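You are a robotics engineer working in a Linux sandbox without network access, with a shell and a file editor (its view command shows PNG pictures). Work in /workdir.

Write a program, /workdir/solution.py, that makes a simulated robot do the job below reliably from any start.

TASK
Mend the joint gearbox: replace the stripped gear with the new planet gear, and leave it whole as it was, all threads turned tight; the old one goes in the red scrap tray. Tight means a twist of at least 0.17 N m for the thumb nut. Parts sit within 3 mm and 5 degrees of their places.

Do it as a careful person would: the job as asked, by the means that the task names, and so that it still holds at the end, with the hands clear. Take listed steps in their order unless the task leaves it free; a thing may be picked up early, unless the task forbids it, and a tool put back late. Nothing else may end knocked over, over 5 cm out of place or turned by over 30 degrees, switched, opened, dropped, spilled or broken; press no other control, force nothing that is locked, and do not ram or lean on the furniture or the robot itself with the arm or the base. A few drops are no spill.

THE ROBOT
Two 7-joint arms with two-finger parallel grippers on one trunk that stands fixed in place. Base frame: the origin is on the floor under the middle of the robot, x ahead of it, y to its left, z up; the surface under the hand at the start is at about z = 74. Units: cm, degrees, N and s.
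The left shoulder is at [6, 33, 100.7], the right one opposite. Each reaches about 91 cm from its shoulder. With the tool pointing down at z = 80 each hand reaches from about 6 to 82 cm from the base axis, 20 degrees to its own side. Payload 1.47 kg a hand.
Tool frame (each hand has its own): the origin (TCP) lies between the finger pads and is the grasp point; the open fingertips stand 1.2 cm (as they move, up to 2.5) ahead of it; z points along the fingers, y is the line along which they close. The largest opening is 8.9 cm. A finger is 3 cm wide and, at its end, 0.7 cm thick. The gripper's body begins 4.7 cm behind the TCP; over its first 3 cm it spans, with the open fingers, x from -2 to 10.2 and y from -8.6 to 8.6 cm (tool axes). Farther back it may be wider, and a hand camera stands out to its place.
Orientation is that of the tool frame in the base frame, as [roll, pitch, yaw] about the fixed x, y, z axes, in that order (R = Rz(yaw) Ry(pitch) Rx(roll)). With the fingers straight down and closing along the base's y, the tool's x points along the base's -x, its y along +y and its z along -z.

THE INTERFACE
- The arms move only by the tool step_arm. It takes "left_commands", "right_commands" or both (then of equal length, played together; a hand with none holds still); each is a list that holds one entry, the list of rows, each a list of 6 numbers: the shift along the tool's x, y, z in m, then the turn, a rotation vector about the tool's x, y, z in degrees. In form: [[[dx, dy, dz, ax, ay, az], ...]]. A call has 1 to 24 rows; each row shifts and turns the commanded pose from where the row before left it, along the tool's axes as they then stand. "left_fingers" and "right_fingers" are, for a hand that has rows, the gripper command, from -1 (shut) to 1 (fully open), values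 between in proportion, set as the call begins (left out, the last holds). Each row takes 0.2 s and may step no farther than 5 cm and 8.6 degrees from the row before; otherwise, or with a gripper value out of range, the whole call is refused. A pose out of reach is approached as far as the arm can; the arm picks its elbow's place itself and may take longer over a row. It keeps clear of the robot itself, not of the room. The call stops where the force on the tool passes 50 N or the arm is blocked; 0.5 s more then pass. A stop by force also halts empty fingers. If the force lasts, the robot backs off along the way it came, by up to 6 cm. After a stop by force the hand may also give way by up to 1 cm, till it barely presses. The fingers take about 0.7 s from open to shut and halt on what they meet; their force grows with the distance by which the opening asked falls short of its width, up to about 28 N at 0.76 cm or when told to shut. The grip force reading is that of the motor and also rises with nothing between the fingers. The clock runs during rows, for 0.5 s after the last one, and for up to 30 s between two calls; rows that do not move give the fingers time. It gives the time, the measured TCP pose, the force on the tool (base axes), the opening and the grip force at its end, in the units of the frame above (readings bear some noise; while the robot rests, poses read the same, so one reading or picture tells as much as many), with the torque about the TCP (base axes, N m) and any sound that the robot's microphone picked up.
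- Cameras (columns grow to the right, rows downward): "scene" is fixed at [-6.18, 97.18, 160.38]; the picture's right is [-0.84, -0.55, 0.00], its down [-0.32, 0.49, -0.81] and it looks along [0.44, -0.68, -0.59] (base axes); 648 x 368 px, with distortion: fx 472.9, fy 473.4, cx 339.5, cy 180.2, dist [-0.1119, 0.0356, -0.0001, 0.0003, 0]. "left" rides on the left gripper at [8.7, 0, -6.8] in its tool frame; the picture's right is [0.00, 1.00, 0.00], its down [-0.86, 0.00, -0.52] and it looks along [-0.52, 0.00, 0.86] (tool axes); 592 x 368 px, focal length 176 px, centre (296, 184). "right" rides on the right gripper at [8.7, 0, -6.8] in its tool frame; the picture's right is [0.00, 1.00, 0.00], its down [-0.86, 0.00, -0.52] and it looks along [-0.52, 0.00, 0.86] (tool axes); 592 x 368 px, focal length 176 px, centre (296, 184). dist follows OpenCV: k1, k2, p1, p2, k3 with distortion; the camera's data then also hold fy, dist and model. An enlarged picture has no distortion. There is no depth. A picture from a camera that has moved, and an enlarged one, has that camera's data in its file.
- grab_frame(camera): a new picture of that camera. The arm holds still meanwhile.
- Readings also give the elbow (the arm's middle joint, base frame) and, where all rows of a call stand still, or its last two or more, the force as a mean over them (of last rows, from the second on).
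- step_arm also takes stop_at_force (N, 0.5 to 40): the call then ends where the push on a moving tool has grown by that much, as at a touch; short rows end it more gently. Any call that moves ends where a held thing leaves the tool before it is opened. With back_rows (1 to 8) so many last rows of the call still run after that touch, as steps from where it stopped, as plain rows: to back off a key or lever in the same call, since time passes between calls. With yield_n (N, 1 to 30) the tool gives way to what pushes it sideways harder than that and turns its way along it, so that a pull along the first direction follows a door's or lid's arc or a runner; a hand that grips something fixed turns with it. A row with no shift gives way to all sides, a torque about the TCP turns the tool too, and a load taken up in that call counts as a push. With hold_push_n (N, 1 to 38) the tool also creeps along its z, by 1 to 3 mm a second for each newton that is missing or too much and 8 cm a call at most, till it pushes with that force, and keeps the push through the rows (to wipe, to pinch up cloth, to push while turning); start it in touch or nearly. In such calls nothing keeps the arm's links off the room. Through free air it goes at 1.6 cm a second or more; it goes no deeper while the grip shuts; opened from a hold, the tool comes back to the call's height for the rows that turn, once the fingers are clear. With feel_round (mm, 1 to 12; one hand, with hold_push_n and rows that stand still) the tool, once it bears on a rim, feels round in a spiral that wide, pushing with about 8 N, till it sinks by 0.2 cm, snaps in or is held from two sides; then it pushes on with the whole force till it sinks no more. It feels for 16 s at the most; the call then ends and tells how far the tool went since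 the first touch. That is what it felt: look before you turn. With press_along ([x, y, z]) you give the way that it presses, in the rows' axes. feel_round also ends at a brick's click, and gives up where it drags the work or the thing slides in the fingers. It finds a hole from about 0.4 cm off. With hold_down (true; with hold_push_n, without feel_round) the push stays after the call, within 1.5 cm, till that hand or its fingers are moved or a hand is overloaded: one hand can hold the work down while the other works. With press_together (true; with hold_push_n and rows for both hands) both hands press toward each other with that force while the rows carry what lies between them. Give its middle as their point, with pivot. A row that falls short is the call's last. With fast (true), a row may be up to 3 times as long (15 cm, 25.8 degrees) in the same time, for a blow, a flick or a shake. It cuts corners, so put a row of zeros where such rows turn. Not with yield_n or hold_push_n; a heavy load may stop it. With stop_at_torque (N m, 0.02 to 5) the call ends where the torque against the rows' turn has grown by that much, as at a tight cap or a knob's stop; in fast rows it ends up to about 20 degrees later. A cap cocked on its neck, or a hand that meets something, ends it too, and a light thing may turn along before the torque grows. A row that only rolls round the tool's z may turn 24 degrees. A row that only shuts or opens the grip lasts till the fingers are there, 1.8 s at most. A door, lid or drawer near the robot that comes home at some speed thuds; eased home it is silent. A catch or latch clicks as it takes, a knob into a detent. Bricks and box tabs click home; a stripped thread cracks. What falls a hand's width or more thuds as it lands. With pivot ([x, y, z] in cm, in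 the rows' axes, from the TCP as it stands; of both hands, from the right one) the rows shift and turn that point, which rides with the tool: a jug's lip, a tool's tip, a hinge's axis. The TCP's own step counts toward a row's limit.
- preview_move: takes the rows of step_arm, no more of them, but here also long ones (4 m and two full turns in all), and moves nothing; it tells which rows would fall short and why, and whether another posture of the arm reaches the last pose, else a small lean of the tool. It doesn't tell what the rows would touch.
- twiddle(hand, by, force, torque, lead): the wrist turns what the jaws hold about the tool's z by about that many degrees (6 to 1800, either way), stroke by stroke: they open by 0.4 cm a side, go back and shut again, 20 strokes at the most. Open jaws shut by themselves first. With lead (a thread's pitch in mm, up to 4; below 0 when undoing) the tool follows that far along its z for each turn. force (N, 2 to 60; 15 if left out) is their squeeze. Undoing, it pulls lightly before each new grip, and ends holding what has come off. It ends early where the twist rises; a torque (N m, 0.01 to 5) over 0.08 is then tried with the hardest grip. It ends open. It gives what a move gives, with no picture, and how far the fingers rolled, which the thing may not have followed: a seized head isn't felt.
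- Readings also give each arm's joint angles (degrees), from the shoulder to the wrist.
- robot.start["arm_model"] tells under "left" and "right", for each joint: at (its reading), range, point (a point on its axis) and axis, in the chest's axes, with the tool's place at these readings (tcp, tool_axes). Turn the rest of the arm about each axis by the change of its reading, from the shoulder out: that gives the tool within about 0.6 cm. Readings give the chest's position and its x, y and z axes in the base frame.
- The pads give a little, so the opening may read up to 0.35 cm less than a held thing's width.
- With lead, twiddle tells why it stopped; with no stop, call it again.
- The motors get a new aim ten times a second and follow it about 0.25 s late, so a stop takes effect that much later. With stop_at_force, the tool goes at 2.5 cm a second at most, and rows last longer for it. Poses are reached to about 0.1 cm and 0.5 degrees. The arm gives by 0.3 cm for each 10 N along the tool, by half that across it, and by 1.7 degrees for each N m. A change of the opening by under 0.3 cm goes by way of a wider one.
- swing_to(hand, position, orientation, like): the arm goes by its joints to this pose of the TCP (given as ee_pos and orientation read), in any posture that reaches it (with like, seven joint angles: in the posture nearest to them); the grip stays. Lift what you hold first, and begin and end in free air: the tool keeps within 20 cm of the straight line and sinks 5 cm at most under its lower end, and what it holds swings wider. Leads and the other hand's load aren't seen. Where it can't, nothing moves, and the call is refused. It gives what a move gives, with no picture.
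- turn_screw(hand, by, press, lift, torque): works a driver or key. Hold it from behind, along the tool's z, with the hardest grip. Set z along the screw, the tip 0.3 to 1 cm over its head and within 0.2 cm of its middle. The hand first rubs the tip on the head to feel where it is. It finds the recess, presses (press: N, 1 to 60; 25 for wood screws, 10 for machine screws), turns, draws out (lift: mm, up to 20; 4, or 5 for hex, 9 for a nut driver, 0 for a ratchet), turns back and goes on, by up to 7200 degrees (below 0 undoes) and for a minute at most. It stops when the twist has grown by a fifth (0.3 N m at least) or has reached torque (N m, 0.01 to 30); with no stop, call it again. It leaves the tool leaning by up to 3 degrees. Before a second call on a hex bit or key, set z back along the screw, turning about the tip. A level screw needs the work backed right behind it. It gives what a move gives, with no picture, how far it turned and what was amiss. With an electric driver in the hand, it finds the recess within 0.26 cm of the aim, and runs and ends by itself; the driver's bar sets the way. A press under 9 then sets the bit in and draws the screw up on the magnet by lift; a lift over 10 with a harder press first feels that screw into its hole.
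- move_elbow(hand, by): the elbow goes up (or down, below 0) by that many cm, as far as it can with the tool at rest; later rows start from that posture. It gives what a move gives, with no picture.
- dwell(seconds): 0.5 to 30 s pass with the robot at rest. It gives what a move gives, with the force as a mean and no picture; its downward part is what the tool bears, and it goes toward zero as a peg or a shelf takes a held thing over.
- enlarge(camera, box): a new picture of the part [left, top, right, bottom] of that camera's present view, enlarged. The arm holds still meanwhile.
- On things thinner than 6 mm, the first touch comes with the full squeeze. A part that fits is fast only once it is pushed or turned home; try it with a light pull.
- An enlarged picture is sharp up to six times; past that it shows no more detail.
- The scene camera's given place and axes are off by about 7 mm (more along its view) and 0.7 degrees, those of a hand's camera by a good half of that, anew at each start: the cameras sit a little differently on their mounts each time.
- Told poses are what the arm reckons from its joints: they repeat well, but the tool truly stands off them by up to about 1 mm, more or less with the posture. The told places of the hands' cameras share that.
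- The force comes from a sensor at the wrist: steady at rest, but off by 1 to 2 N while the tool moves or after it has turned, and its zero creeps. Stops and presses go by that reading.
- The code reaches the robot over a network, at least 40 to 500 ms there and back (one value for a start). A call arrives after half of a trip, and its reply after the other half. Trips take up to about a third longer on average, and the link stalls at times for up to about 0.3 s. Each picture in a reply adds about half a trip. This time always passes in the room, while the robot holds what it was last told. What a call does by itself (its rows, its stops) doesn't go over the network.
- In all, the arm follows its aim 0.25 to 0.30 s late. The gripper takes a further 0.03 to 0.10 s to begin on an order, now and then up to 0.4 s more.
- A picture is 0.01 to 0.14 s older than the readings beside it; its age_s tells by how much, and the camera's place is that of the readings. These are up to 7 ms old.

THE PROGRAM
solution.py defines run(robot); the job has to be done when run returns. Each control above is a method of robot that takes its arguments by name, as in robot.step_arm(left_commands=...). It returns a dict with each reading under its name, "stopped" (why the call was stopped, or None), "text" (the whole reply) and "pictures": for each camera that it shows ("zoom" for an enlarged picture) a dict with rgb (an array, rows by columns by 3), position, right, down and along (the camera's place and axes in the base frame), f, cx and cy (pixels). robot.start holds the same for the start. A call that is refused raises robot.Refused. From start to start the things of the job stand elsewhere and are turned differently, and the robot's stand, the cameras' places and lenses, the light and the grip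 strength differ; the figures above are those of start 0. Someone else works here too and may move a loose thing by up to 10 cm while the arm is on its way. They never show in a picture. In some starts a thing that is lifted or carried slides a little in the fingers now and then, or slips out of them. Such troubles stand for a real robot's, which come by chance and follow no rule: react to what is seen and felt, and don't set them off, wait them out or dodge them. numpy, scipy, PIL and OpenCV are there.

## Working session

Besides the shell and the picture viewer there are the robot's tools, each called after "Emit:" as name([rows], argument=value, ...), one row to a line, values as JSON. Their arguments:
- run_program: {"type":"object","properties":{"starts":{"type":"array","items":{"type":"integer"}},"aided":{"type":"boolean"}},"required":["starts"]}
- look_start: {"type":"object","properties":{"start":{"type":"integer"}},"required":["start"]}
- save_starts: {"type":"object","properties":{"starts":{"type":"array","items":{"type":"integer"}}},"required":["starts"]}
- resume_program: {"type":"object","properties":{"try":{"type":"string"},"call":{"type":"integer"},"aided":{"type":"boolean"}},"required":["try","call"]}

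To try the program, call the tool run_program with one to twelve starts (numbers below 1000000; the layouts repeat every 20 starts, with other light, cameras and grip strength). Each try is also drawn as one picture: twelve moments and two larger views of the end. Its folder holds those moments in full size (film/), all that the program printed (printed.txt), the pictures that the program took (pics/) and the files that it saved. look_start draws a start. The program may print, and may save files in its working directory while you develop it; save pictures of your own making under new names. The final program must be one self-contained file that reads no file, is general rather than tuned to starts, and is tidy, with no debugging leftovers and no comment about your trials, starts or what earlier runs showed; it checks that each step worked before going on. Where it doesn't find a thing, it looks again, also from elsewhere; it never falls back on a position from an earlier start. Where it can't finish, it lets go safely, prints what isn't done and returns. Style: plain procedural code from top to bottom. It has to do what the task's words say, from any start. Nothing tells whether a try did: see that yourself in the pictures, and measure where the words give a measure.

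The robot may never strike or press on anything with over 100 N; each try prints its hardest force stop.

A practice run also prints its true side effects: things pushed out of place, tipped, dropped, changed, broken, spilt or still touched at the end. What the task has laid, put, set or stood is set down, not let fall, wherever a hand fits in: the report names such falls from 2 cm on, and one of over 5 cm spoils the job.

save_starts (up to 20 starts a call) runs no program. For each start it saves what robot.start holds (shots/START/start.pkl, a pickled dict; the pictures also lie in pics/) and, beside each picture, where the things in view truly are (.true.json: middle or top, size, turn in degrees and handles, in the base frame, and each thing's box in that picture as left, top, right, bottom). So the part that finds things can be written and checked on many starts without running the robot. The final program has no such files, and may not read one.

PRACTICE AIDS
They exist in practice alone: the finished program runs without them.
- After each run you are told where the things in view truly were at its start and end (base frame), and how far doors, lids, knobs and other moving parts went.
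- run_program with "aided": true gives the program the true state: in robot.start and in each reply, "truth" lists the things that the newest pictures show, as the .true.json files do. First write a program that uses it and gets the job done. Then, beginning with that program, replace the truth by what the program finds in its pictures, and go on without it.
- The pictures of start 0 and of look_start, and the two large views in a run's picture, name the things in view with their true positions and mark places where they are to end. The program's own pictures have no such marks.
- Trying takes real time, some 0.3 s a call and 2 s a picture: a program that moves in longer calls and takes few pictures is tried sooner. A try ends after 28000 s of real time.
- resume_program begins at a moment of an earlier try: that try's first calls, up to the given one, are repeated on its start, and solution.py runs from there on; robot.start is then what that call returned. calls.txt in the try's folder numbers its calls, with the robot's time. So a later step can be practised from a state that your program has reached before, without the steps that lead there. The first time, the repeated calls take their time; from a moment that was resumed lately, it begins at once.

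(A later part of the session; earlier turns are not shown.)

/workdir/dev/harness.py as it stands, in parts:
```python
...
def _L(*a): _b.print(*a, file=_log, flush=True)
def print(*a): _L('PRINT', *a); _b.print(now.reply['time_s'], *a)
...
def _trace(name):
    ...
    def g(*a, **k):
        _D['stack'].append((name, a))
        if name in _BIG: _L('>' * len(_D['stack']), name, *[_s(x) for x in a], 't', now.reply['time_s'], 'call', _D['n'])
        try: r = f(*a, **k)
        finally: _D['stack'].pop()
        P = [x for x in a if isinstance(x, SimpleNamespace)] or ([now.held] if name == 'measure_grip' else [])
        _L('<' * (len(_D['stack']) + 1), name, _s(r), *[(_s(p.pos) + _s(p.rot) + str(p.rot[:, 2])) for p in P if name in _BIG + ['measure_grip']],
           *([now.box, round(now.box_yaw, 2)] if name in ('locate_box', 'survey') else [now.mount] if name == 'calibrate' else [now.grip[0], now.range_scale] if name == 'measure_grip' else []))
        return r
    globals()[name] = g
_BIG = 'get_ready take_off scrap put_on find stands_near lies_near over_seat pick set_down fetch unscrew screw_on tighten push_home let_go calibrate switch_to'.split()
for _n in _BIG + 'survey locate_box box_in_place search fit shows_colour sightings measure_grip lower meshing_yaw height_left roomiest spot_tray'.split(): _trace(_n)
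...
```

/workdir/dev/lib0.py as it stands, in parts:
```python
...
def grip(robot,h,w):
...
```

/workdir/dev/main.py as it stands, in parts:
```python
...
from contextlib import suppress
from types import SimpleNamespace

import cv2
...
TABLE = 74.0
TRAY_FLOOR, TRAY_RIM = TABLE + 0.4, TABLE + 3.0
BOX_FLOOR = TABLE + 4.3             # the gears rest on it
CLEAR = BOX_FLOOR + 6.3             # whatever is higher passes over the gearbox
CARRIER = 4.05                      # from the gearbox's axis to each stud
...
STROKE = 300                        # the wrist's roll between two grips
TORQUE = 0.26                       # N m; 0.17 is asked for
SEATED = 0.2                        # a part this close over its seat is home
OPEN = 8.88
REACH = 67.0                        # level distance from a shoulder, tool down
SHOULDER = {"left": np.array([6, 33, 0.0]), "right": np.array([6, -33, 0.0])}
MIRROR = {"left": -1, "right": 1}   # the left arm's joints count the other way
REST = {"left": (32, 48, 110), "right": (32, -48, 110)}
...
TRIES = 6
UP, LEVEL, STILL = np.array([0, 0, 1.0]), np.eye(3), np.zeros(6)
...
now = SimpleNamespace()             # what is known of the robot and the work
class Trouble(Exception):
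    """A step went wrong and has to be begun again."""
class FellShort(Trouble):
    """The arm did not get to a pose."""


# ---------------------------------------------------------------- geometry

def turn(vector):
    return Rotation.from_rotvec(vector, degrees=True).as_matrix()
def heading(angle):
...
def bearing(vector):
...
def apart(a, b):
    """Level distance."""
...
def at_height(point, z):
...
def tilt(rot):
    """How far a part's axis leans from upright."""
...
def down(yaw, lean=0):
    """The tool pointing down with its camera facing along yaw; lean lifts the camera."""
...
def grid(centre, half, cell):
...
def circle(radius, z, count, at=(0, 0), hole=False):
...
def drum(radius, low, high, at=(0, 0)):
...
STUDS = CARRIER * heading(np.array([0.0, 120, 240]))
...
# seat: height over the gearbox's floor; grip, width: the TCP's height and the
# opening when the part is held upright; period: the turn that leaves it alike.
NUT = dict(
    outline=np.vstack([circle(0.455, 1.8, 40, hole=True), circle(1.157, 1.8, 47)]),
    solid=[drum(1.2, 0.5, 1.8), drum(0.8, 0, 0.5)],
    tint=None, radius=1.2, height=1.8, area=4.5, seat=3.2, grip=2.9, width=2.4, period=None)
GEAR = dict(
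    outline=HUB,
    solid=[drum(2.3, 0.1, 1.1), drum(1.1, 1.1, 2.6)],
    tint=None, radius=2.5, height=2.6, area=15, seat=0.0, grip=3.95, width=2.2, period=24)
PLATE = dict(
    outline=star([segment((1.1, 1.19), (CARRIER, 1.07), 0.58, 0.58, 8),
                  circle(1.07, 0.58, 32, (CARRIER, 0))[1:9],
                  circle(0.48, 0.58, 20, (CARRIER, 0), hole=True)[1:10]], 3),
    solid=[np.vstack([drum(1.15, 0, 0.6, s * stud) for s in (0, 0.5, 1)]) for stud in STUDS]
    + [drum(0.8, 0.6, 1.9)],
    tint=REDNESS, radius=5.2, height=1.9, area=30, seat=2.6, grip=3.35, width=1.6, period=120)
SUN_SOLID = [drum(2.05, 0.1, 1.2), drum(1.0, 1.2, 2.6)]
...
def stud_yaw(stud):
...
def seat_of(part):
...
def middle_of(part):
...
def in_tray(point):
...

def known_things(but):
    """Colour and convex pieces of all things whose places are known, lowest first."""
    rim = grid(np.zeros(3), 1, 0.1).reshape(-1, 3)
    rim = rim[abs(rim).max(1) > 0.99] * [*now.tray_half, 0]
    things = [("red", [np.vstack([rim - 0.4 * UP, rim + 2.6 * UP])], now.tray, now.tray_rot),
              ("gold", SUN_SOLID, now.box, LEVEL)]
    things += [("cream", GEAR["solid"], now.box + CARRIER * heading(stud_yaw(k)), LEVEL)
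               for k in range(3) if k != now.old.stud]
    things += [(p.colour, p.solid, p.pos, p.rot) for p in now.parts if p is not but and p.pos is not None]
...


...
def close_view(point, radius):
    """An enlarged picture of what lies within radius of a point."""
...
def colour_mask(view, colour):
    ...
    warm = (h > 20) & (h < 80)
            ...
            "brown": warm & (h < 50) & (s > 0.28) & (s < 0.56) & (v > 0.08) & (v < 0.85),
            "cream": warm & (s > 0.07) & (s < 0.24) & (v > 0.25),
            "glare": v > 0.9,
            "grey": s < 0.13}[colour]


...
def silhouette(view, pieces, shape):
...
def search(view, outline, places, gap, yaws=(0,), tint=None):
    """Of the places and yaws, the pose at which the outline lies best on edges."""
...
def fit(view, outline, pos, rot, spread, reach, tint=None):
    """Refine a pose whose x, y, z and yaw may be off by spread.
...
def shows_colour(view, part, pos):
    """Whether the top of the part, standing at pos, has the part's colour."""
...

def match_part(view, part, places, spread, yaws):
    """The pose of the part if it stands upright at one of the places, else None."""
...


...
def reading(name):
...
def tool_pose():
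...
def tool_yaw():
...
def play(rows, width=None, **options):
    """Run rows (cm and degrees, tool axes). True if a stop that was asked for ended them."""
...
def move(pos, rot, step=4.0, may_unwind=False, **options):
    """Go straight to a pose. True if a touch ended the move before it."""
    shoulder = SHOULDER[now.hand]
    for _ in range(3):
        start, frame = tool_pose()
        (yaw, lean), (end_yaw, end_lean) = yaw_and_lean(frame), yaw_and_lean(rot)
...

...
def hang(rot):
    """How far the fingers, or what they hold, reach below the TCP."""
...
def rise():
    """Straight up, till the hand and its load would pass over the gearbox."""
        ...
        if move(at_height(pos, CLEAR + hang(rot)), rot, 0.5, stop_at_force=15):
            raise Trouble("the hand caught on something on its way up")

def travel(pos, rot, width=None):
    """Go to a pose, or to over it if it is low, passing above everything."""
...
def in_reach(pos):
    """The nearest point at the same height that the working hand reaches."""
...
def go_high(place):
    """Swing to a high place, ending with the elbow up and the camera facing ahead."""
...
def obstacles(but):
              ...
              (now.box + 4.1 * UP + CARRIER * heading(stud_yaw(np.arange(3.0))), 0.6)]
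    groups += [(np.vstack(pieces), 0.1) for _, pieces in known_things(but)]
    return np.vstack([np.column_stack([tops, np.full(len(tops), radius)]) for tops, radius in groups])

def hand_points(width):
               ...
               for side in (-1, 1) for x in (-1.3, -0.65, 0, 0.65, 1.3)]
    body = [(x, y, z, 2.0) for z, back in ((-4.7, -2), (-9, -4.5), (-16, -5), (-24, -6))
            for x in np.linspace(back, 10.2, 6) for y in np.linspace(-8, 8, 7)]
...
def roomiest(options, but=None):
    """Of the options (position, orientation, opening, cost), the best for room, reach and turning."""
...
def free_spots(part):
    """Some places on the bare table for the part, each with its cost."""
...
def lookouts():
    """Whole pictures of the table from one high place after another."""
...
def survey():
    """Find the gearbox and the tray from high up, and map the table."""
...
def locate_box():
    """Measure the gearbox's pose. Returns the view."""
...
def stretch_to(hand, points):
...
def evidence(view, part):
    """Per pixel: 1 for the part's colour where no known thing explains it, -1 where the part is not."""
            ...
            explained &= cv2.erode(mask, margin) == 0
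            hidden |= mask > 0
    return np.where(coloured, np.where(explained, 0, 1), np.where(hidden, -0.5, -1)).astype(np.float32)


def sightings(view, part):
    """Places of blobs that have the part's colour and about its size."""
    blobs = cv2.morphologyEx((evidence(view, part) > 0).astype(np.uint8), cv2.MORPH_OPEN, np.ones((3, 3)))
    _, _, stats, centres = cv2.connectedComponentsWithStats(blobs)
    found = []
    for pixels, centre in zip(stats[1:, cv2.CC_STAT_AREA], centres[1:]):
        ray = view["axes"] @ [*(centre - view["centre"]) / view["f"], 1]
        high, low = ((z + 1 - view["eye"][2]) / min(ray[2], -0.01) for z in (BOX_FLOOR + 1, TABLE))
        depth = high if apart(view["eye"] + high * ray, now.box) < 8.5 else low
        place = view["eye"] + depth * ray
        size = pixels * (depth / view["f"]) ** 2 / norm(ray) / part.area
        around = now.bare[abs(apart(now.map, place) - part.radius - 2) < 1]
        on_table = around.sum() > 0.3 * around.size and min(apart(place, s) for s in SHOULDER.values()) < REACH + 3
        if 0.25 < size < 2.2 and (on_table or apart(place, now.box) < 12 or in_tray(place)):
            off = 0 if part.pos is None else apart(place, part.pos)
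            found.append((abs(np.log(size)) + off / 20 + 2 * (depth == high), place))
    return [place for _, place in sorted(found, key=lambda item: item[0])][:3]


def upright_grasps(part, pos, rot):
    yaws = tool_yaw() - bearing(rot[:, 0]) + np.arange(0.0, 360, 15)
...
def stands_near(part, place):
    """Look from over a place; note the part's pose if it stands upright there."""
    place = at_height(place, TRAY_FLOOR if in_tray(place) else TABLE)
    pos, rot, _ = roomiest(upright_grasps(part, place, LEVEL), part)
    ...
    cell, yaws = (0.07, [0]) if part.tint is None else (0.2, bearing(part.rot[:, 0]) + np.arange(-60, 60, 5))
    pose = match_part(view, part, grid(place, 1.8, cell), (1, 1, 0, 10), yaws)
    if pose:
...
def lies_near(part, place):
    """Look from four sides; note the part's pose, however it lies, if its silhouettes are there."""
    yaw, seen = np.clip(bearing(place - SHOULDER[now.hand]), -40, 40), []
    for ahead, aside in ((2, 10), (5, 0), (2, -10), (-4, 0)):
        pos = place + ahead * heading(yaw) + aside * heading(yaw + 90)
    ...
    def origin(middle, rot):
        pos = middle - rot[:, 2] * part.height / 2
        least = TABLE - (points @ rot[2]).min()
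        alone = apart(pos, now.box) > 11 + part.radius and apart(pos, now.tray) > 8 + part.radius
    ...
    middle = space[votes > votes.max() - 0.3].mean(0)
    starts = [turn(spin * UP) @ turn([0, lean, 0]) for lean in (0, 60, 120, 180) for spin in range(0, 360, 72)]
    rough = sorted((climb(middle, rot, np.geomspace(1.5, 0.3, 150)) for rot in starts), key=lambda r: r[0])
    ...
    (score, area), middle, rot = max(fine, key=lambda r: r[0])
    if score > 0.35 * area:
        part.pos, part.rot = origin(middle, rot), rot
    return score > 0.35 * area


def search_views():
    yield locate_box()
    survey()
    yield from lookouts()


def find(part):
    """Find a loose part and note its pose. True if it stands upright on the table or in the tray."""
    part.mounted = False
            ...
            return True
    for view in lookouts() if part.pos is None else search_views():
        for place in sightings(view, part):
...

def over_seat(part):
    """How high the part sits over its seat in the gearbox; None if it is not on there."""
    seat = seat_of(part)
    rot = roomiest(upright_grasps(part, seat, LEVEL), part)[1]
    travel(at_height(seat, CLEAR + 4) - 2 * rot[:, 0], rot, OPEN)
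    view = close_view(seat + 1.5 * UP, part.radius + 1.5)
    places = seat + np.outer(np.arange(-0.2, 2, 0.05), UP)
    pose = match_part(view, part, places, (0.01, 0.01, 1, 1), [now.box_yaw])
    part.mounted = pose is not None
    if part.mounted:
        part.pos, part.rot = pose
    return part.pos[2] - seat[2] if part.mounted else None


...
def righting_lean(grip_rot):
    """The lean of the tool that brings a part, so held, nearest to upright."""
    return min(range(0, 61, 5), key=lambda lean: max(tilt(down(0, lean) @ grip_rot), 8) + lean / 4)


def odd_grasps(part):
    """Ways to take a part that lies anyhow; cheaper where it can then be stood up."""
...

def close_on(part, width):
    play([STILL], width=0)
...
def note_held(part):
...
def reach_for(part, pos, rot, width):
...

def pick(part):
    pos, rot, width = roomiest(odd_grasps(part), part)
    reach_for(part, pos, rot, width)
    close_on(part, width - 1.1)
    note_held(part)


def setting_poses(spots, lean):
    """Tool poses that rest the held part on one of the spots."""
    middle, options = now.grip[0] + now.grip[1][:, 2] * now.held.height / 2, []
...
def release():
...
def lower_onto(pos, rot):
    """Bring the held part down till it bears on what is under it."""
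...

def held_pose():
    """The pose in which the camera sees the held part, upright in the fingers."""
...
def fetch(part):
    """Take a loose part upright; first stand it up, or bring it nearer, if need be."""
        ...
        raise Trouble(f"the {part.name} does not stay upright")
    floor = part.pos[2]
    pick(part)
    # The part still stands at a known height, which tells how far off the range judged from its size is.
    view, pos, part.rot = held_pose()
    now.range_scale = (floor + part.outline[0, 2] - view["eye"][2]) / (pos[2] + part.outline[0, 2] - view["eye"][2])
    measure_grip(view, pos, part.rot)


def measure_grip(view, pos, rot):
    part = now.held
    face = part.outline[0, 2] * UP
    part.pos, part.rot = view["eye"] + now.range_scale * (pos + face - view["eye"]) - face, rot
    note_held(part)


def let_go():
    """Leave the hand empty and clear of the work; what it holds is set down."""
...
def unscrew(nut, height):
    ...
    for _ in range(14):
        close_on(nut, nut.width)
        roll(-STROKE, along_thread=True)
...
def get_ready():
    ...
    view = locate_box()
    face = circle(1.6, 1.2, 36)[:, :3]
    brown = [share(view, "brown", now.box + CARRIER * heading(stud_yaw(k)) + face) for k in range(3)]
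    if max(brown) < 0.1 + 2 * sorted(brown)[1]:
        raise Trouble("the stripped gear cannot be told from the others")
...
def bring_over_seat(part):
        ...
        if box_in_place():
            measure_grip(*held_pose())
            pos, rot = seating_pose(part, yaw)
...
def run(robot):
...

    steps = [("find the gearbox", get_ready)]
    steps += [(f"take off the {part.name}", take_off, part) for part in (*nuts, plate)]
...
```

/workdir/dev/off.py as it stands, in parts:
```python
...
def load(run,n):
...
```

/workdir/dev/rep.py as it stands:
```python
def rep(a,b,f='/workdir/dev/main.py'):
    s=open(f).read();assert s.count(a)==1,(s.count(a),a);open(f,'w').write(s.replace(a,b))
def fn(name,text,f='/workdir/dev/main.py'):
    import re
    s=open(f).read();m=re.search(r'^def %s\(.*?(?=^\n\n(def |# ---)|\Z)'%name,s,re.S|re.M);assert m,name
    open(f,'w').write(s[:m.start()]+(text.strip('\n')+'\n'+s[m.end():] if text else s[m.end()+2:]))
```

View /workdir/pics/m.png

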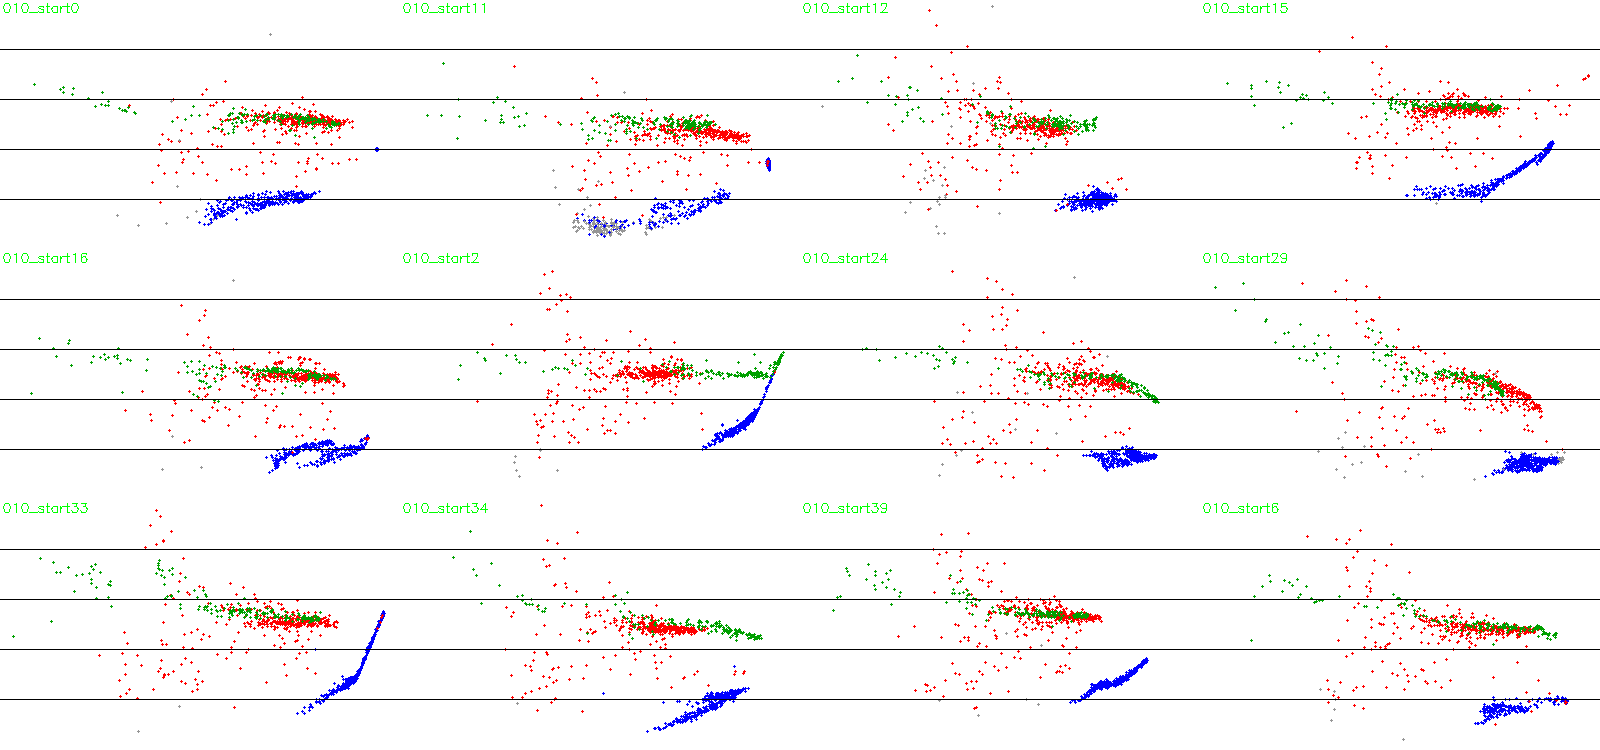

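```bash
cd /workdir/dev && cp main.py main_010.py && cat > t.py <<'EOF'
from rep import *
rep('''TORQUE = 0.26                       # N m; 0.17 is asked for
SEATED = 0.2  ''','''TORQUES = (0.26, 0.25, 0.23, 0.21)  # N m; 0.17 is asked for, and weak fingers slip at the first
SEATED = 0.3  ''')
rep('''    """The arm did not get to a pose."""
''','''    """The arm did not get to a pose."""


class Buried(Trouble):
    """A part has fallen into the gearbox, and the keeper plate is in the way."""
''')
rep('''# opening when the part is held upright; period: the turn that leaves it alike.
''','''# opening when the part is held upright; period: the turn that leaves it alike;
# shown: the least share of the outline that is seen when it is held or mounted.
''')
rep('''[drum(1.2, 0.5, 1.8), drum(0.8, 0, 0.5)]''','''[drum(1.16, 0.7, 1.8), drum(0.78, 0, 0.7)]''')
rep('width=2.4, period=None)','width=2.4, period=None, shown=0.72)')
rep('width=2.2, period=24)','width=2.2, period=24, shown=0.55)')
rep('width=1.6, period=120)','width=1.6, period=120, shown=0.42)')
rep('(s > 0.07) & (s < 0.24)','(s > 0.08) & (s < 0.24)')
rep('"glare": v > 0.9,','"glare": (v > 0.88) & (s < 0.22),')
fn('match_part','''
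def match_part(view, part, places, yaws, least):
    """The pose of the part if it stands upright at one of the places, else None."""
    gap, slack = (0.2, 10) if part is now.plate else (0.06, 0)
    _, pos, rot = search(view, part.outline, places, gap, yaws, part.tint)
    pos, rot, quality = fit(view, part.outline, pos, rot, (1, 1, 0, slack), 2 * gap, part.tint)
    return (pos, rot) if quality > least and shows_colour(view, part, pos) else None


def height_on_plumb(view, part, seen, plumb):
    """The height of a part that was matched at one point and is known to stand straight over or under another."""
    sight = seen + part.outline[0, 2] * UP - view["eye"]
    return seen[2] + sight[2] * (plumb - seen)[:2] @ sight[:2] / norm(sight[:2]) ** 2
''')
rep('''            raise Trouble("the hand caught''','''            now.held = None                             # what is caught is not pulled at again
            raise Trouble("the hand caught''')
rep('''    groups += [(np.vstack(pieces), 0.1) for _, pieces in known_things(but)]
''','''    for piece in (piece for _, pieces in known_things(but) for piece in pieces):
        top = at_height(piece.mean(0), piece[:, 2].max())
        groups += [(piece, 0.15), (top[None], apart(piece, top).min())]
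''')
rep('''    rim = grid(np.zeros(3), 1, 0.1).reshape(-1, 3)
    rim = rim[abs(rim).max(1) > 0.99] * [*now.tray_half, 0]
    things = [("red", [np.vstack([rim - 0.4 * UP, rim + 2.6 * UP])], now.tray, now.tray_rot),
              ("gold", SUN_SOLID, now.box, LEVEL)]
''','''    bottom = grid(np.zeros(3), 1, 0.1) * [*now.tray_half, 0]
    walls = [np.vstack([side - 0.4 * UP, side + 2.6 * UP]) for side in (*bottom[::20], *bottom.swapaxes(0, 1)[::20])]
    things = [("red", [bottom[::20, ::20].reshape(-1, 3), *walls], now.tray, now.tray_rot),
              ("gold", SUN_SOLID, now.box, LEVEL)]
''')
rep('''def known_things(but):''','''def ground_at(point):
    """The height of what a loose part would lie on."""
    return BOX_FLOOR if apart(point, now.box) < 7.5 else TRAY_FLOOR if in_tray(point) else TABLE


def known_things(but):''')
rep('(-16, -5), (-24, -6))','(-16, -8), (-24, -15))')
rep('''            hidden |= mask > 0
''','''            hidden |= mask > 0
    explained |= colour_mask(view, "glare") & (silhouette(view, [now.box + drum(8.4, 0, 1.2)], hidden.shape) > 0)
''')
fn('sightings','''
def sightings(view, part):
    """Places of blobs that have the part's colour and about its size, the likeliest first."""
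    blobs = cv2.morphologyEx((evidence(view, part) > 0).astype(np.uint8), cv2.MORPH_OPEN, np.ones((3, 3)))
    _, _, stats, centres = cv2.connectedComponentsWithStats(blobs)
    found = []
    for pixels, centre in zip(stats[1:, cv2.CC_STAT_AREA], centres[1:]):
        ray = view["axes"] @ [*(centre - view["centre"]) / view["f"], 1]
        high, low = ((z + 1 - view["eye"][2]) / min(ray[2], -0.01) for z in (BOX_FLOOR + 1, TABLE))
        on_box = apart(view["eye"] + high * ray, now.box) < 8.5
        depth = high if on_box else low
        place, grain = view["eye"] + depth * ray, depth / view["f"]
        size = pixels * grain ** 2 / norm(ray) / part.area
        around = now.bare[abs(apart(now.map, place) - part.radius - 2) < 1]
        on_table = around.sum() > 0.3 * around.size or apart(place, now.box) < 12 or in_tray(place)
        reached = min(stretch_to(hand, [place]) for hand in SHOULDER) < REACH + 3
        if 0.25 < size < 2.2 and reached and (grain < 0.1 if on_box else on_table):
            found.append((abs(np.log(size)) + (0 if part.pos is None else apart(place, part.pos) / 20), place))
    return [place for _, place in sorted(found, key=lambda item: item[0])][:3]
''')
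rep('at_height(place, TRAY_FLOOR if in_tray(place) else TABLE)','at_height(place, ground_at(place))')
rep('match_part(view, part, grid(place, 1.8, cell), (1, 1, 0, 10), yaws)','match_part(view, part, grid(place, 1.8, cell), yaws, 0.8)')
rep('''    yaw, seen = np.clip(bearing(place - SHOULDER[now.hand]), -40, 40), []
''','''    yaw, seen = bearing(place - SHOULDER[now.hand]) - 50 * MIRROR[now.hand], []
''')
rep('least = TABLE - (points @ rot[2]).min()','least = ground_at(middle) - (points @ rot[2]).min()')
rep('''    if score > 0.35 * area:
        part.pos, part.rot = origin(middle, rot), rot
    return score > 0.35 * area
''','''    there = score > area * (0.25 if apart(place, now.box) < 12 else 0.55)
    if there:
        part.pos, part.rot = origin(middle, rot), rot
    return there
''')
rep('''for lean in (0, 60, 120, 180) for spin in range(0, 360, 72)]''','''for lean in range(0, 181, 45) for spin in range(0, 360, 72)]''')
fn('search_views','''
def search_views():
    """The table from high up, then the gearbox from near, then the table from elsewhere."""
    views = lookouts()
    yield next(views)
    yield locate_box()
    yield from views
''')
rep('for view in lookouts() if part.pos is None else search_views():','for view in search_views():')
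fn('over_seat','''
def over_seat(part):
    """How high the part sits over its seat in the gearbox; None if it is not on there."""
    seat = seat_of(part)
    rot = roomiest(upright_grasps(part, seat, LEVEL), part)[1]
    travel(in_reach(at_height(seat, CLEAR + 3)), rot, OPEN)
    view = close_view(seat + 1.5 * UP, part.radius + 1.5)
    pose = match_part(view, part, seat + np.outer(np.arange(-0.2, 2, 0.05), UP), [now.box_yaw], part.shown + 0.05)
    part.mounted = pose is not None and apart(pose[0], seat) < 0.3
    if part.mounted:
        part.pos, part.rot = at_height(seat, height_on_plumb(view, part, pose[0], seat)), pose[1]
    return part.pos[2] - seat[2] if part.mounted else None
''')
rep('range(0, 61, 5), key','range(0, 51, 5), key')
fn('odd_grasps','''
def odd_holds(part):
    """Where the fingers can close on a part that is not upright: height or point on it, line and width."""
    axis, overturned = part.rot[:, 2], tilt(part.rot) > 165
    across = heading(bearing(axis) + 90 + np.arange(0.0, 180, 30 if overturned else 180))
    if part is now.plate:
        arms = [(0.85 * stud + 0.3 * UP, part.rot @ np.cross(UP, stud) / CARRIER, 2.2) for stud in STUDS]
        return [(1.3 * UP, across[0], part.width)] if tilt(part.rot) < 50 else arms
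    if part.period:
        hub = [(1.9 * UP, across[0], part.width)] if tilt(part.rot) < 100 else []
        return hub + [(0.6 * UP, line, 4.9) for line in across]
    if overturned:
        return [(z * UP, line, width) for line in across for z, width in ((1.0, part.width), (0.1, 1.6))]
    return [(1.25 * UP, across[0], part.width), (0.9 * UP + 0.3 * part.rot[2], axis, part.height)]


def grasps(part):
    """Ways to take a part that lies anyhow; cheaper where it can then be stood up."""
    if tilt(part.rot) < 25:
        return upright_grasps(part, part.pos, part.rot)
    options = []
    for (centre, line, width), side, lean in product(odd_holds(part), (1, -1), (-25, 0, 25)):
        back = heading(bearing(side * line) + 90)
        rot = np.column_stack([back, side * line, np.cross(back, side * line)]) @ turn([0, lean, 0])
        askew = tilt(down(0, righting_lean(rot.T @ part.rot)) @ rot.T @ part.rot)
        for aside, depth in product((-0.5, 0, 0.5), (0.8, 0.4)):
            pos = part.pos + part.rot @ centre + rot @ [aside, 0, depth - 2.5]
            short = max(ground_at(pos) + 0.15 + hang(rot) - pos[2], 0)
            cost = askew / 300 + (short - depth) / 4 + abs(aside - 0.3) / 10 + 4 * line[2] ** 2
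            options.append((pos + short * UP, rot, width + 1, cost + 0.05 * now.random.random()))
    return options
''')
rep('from types import SimpleNamespace\n','from itertools import product\nfrom types import SimpleNamespace\n')
fn('close_on','''
def close_on(part):
    play([STILL], width=0)
    if reading("gripper_width") < 1.1:
        raise Trouble(f"the fingers did not close on the {part.name}")
''')
fn('pick','''
def pick(part):
    middle = middle_of(part)
    if now.plate.mounted and apart(middle, now.box) < 6 and middle[2] < now.plate.pos[2]:
        raise Buried(f"the {part.name} lies under the keeper plate")
    reach_for(part, *roomiest(grasps(part), part))
    close_on(part)
    note_held(part)
''')
s=open('main.py').read().replace('close_on(nut, nut.width)','close_on(nut)');open('main.py','w').write(s)
fn('held_pose','''
def measure_grip(standing=False):
    """See how the upright part sits in the fingers: while it still stands, or else how far it has slid down."""
    part = now.held
    view = close_view(middle_of(part), part.radius + 1.3)
    places = grid(part.pos, 0.42, 0.06) if standing else part.pos + np.outer(np.arange(-1.2, 0.8, 0.05), UP)
    pose = match_part(view, part, places, [bearing(part.rot[:, 0])], part.shown)
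    if pose is None or abs(reading("gripper_width") - part.width) > 0.2:
        raise Trouble(f"the {part.name} does not sit straight in the fingers")
    seen, part.rot = pose
    part.pos = seen if standing else at_height(part.pos, height_on_plumb(view, part, seen, part.pos))
    note_held(part)
''')
rep('''    floor = part.pos[2]
    pick(part)
    # The part still stands at a known height, which tells how far off the range judged from its size is.
    view, pos, part.rot = held_pose()
    now.range_scale = (floor + part.outline[0, 2] - view["eye"][2]) / (pos[2] + part.outline[0, 2] - view["eye"][2])
    measure_grip(view, pos, part.rot)


def measure_grip(view, pos, rot):
    part = now.held
    face = part.outline[0, 2] * UP
    part.pos, part.rot = view["eye"] + now.range_scale * (pos + face - view["eye"]) - face, rot
    note_held(part)
''','''    pick(part)
    measure_grip(standing=True)
''')
s=open('main.py').read().replace('measure_grip(*held_pose())','measure_grip()');open('main.py','w').write(s)
rep('''    for _ in range(3):
        now.reply = now.robot.twiddle(hand=now.hand, by=540, force=15, torque=TORQUE,''','''    for torque in TORQUES:
        now.reply = now.robot.twiddle(hand=now.hand, by=540, force=15, torque=torque,''')
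rep('''    face = circle(1.6, 1.2, 36)[:, :3]
''','''    face = np.vstack([circle(radius, 1.2, 36)[:, :3] for radius in (1.3, 1.5, 1.7, 1.9)])
''')
rep('max(brown) < 0.1 + 2 * sorted(brown)[1]','max(brown) < 0.1 + 1.5 * sorted(brown)[1]')
fn('attempt','''
def plan():
    """The job's steps as text, function and part. Each first looks whether it is done already."""
    covers = sorted((*now.nuts, now.plate), key=lambda part: not part.mounted)
    return ([(f"take off the {part.name}", take_off, part) for part in covers]
            + [("lay the stripped gear in the scrap tray", scrap, now.old)]
            + [(f"put on the {part.name}", put_on, part) for part in (now.new, now.plate, *now.nuts)]
            + [("see that the stripped gear is still in the tray", scrap, now.old)])


def attempt(text, step, *args):
    """Try a step, each time with an empty hand, till it works. Returns the last trouble if it does not."""
    for _ in range(TRIES):
        try:
            let_go()
            return step(*args)
        except (Trouble, now.robot.Refused) as trouble:
            print(f"Trying to {text}: {trouble}.")
            last = trouble
        if isinstance(last, Buried):
            break
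    return last


def mend():
    """Do the job. Returns what is left undone."""
    if attempt("find the gearbox", get_ready):
        return ["find the gearbox, and all of the repair"]
    steps, restarts = plan(), 0
    while steps:
        trouble = attempt(*steps[0])
        if trouble is None:
            steps.pop(0)
        elif isinstance(trouble, Buried) and restarts < 3:
            steps, restarts = plan(), restarts + 1
        else:
            break
    return [text for text, _, _ in steps]
''')
s=open('main.py').read()
s=s[:s.index('    steps = [("find the gearbox", get_ready)]')].rstrip('\n')+'''
    undone = mend()
    attempt("take the hand away", lambda: go_high(REST[now.hand]))
    print("Not done: " + "; ".join(undone) if undone else "The gearbox is mended.")
'''
open('main.py','w').write(s)
rep('[now.grip[0], now.range_scale]','[now.grip[0]]','harness.py')
rep("'get_ready take_off","'attempt get_ready take_off",'harness.py') if 0 else 0
EOF
python3 t.py
cat > droptest.py <<'EOF'

def _drop(part, rng, where):
    fetch(part); rise()
    pos, rot = tool_pose()
    if where == 'box':
        p = now.box + rng.uniform(2.5, 5) * heading(stud_yaw(rng.integers(3)) + 60 + rng.uniform(-25, 25))
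        travel(p, down(tool_yaw(), rng.uniform(0, 25)))
    else:
        r = down(tool_yaw() + rng.uniform(-40, 40), rng.choice([-25, 35, 45]))
        travel(pos, r)
        move(at_height(pos, TABLE + hang(r) + rng.uniform(4, 8)), r, 0.4, stop_at_force=6)
    now.held = None
    play([STILL] * 4, width=OPEN)
    _L('DROP', part.name, where)
def _odd(part, rng):
    """Lay the part over: take it leaning one way, set it down leaning the other."""
    find(part)
    yaw = bearing(SHOULDER[now.hand] - part.pos) + rng.uniform(-30, 30)
    if tilt(part.rot) < 25:
        r = down(yaw, -25); p = middle_of(part) + 0.5 * UP - 1.9 * r[:, 2]
        reach_for(part, p, r, part.width + 1.2); close_on(part); note_held(part); rise()
        pos, rot, _ = roomiest(setting_poses(free_spots(part), 50), part)
        lower_onto(pos, rot); now.held = None; play([STILL] * 4, width=OPEN); rise()
    _L('DROP', part.name, 'odd')
def _recover(part):
    survey(); fetch(part); _L('RECOVERED', part.name); print('recovered', part.name); release()
def plan0(): pass
_plan = plan
def plan():
    if _D.get('planned'): return [s for s in _plan() if s[1].__name__ == 'take_off'] + [('recover', _recover, now.nuts[0])]
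    _D['planned'] = 1
    rng = np.random.default_rng(_START); kind = _KIND[_START]; P = _plan()
    def dr(part, where): return [('drop', (lambda p: _odd(p, rng)) if where == 'odd' else (lambda p: _drop(p, rng, where)), part), ('recover', _recover, part)]
    n = now.nuts[0]
    if kind == 'nut': return P[:1] + dr(n, 'odd') + dr(n, 'table') + dr(n, 'table') + dr(n, 'table') + dr(n, 'box')
    if kind == 'gear': return dr(now.new, 'odd') + dr(now.new, 'table') * 4
    if kind == 'box': return P[:5] + dr(n, 'box') + dr(now.new, 'box') + dr(now.plate, 'box') + dr(now.plate, 'table') + dr(now.new, 'box')
_KIND = {41: 'nut', 43: 'nut', 44: 'nut', 45: 'nut', 55: 'nut', 47: 'gear', 48: 'gear', 49: 'box', 50: 'box', 53: 'box', 57: 'box', 58: 'box'}
EOF
cat main.py harness.py droptest.py > ../solution.py; python3 -c "import main"
cat > t2.py <<'EOF'
from off import *
import time
views=[]
for n in (80,81,82,83):
    v,d=load('010_start39',n);views.append(v)
for p in now.parts:
    vars(p).update(NUT if 'nut' in p.name else PLATE if 'plate' in p.name else GEAR)
main.travel=lambda *a:0
it=iter(views);main.close_view=lambda *a:next(it)
p=now.nuts[1];t=time.time()
print(lies_near(p,np.array([38.8,-13.9,80.3])),middle_of(p),tilt(p.rot),time.time()-t)
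now.plate.pos=None
o=roomiest(grasps(p),p);print(o,time.time()-t,len(grasps(p)))
EOF
python3 t2.py
```

```text
True [ 38.68 -14.21  79.29] 175.39306413908625 2.6890385150909424
(array([ 38.63, -14.25,  82.19]), array([[ 0.1 , -0.99,  0.  ],
       [-0.99, -0.1 ,  0.  ],
       [ 0.  ,  0.  , -1.  ]]), 2.6) 3.619314670562744 432
```

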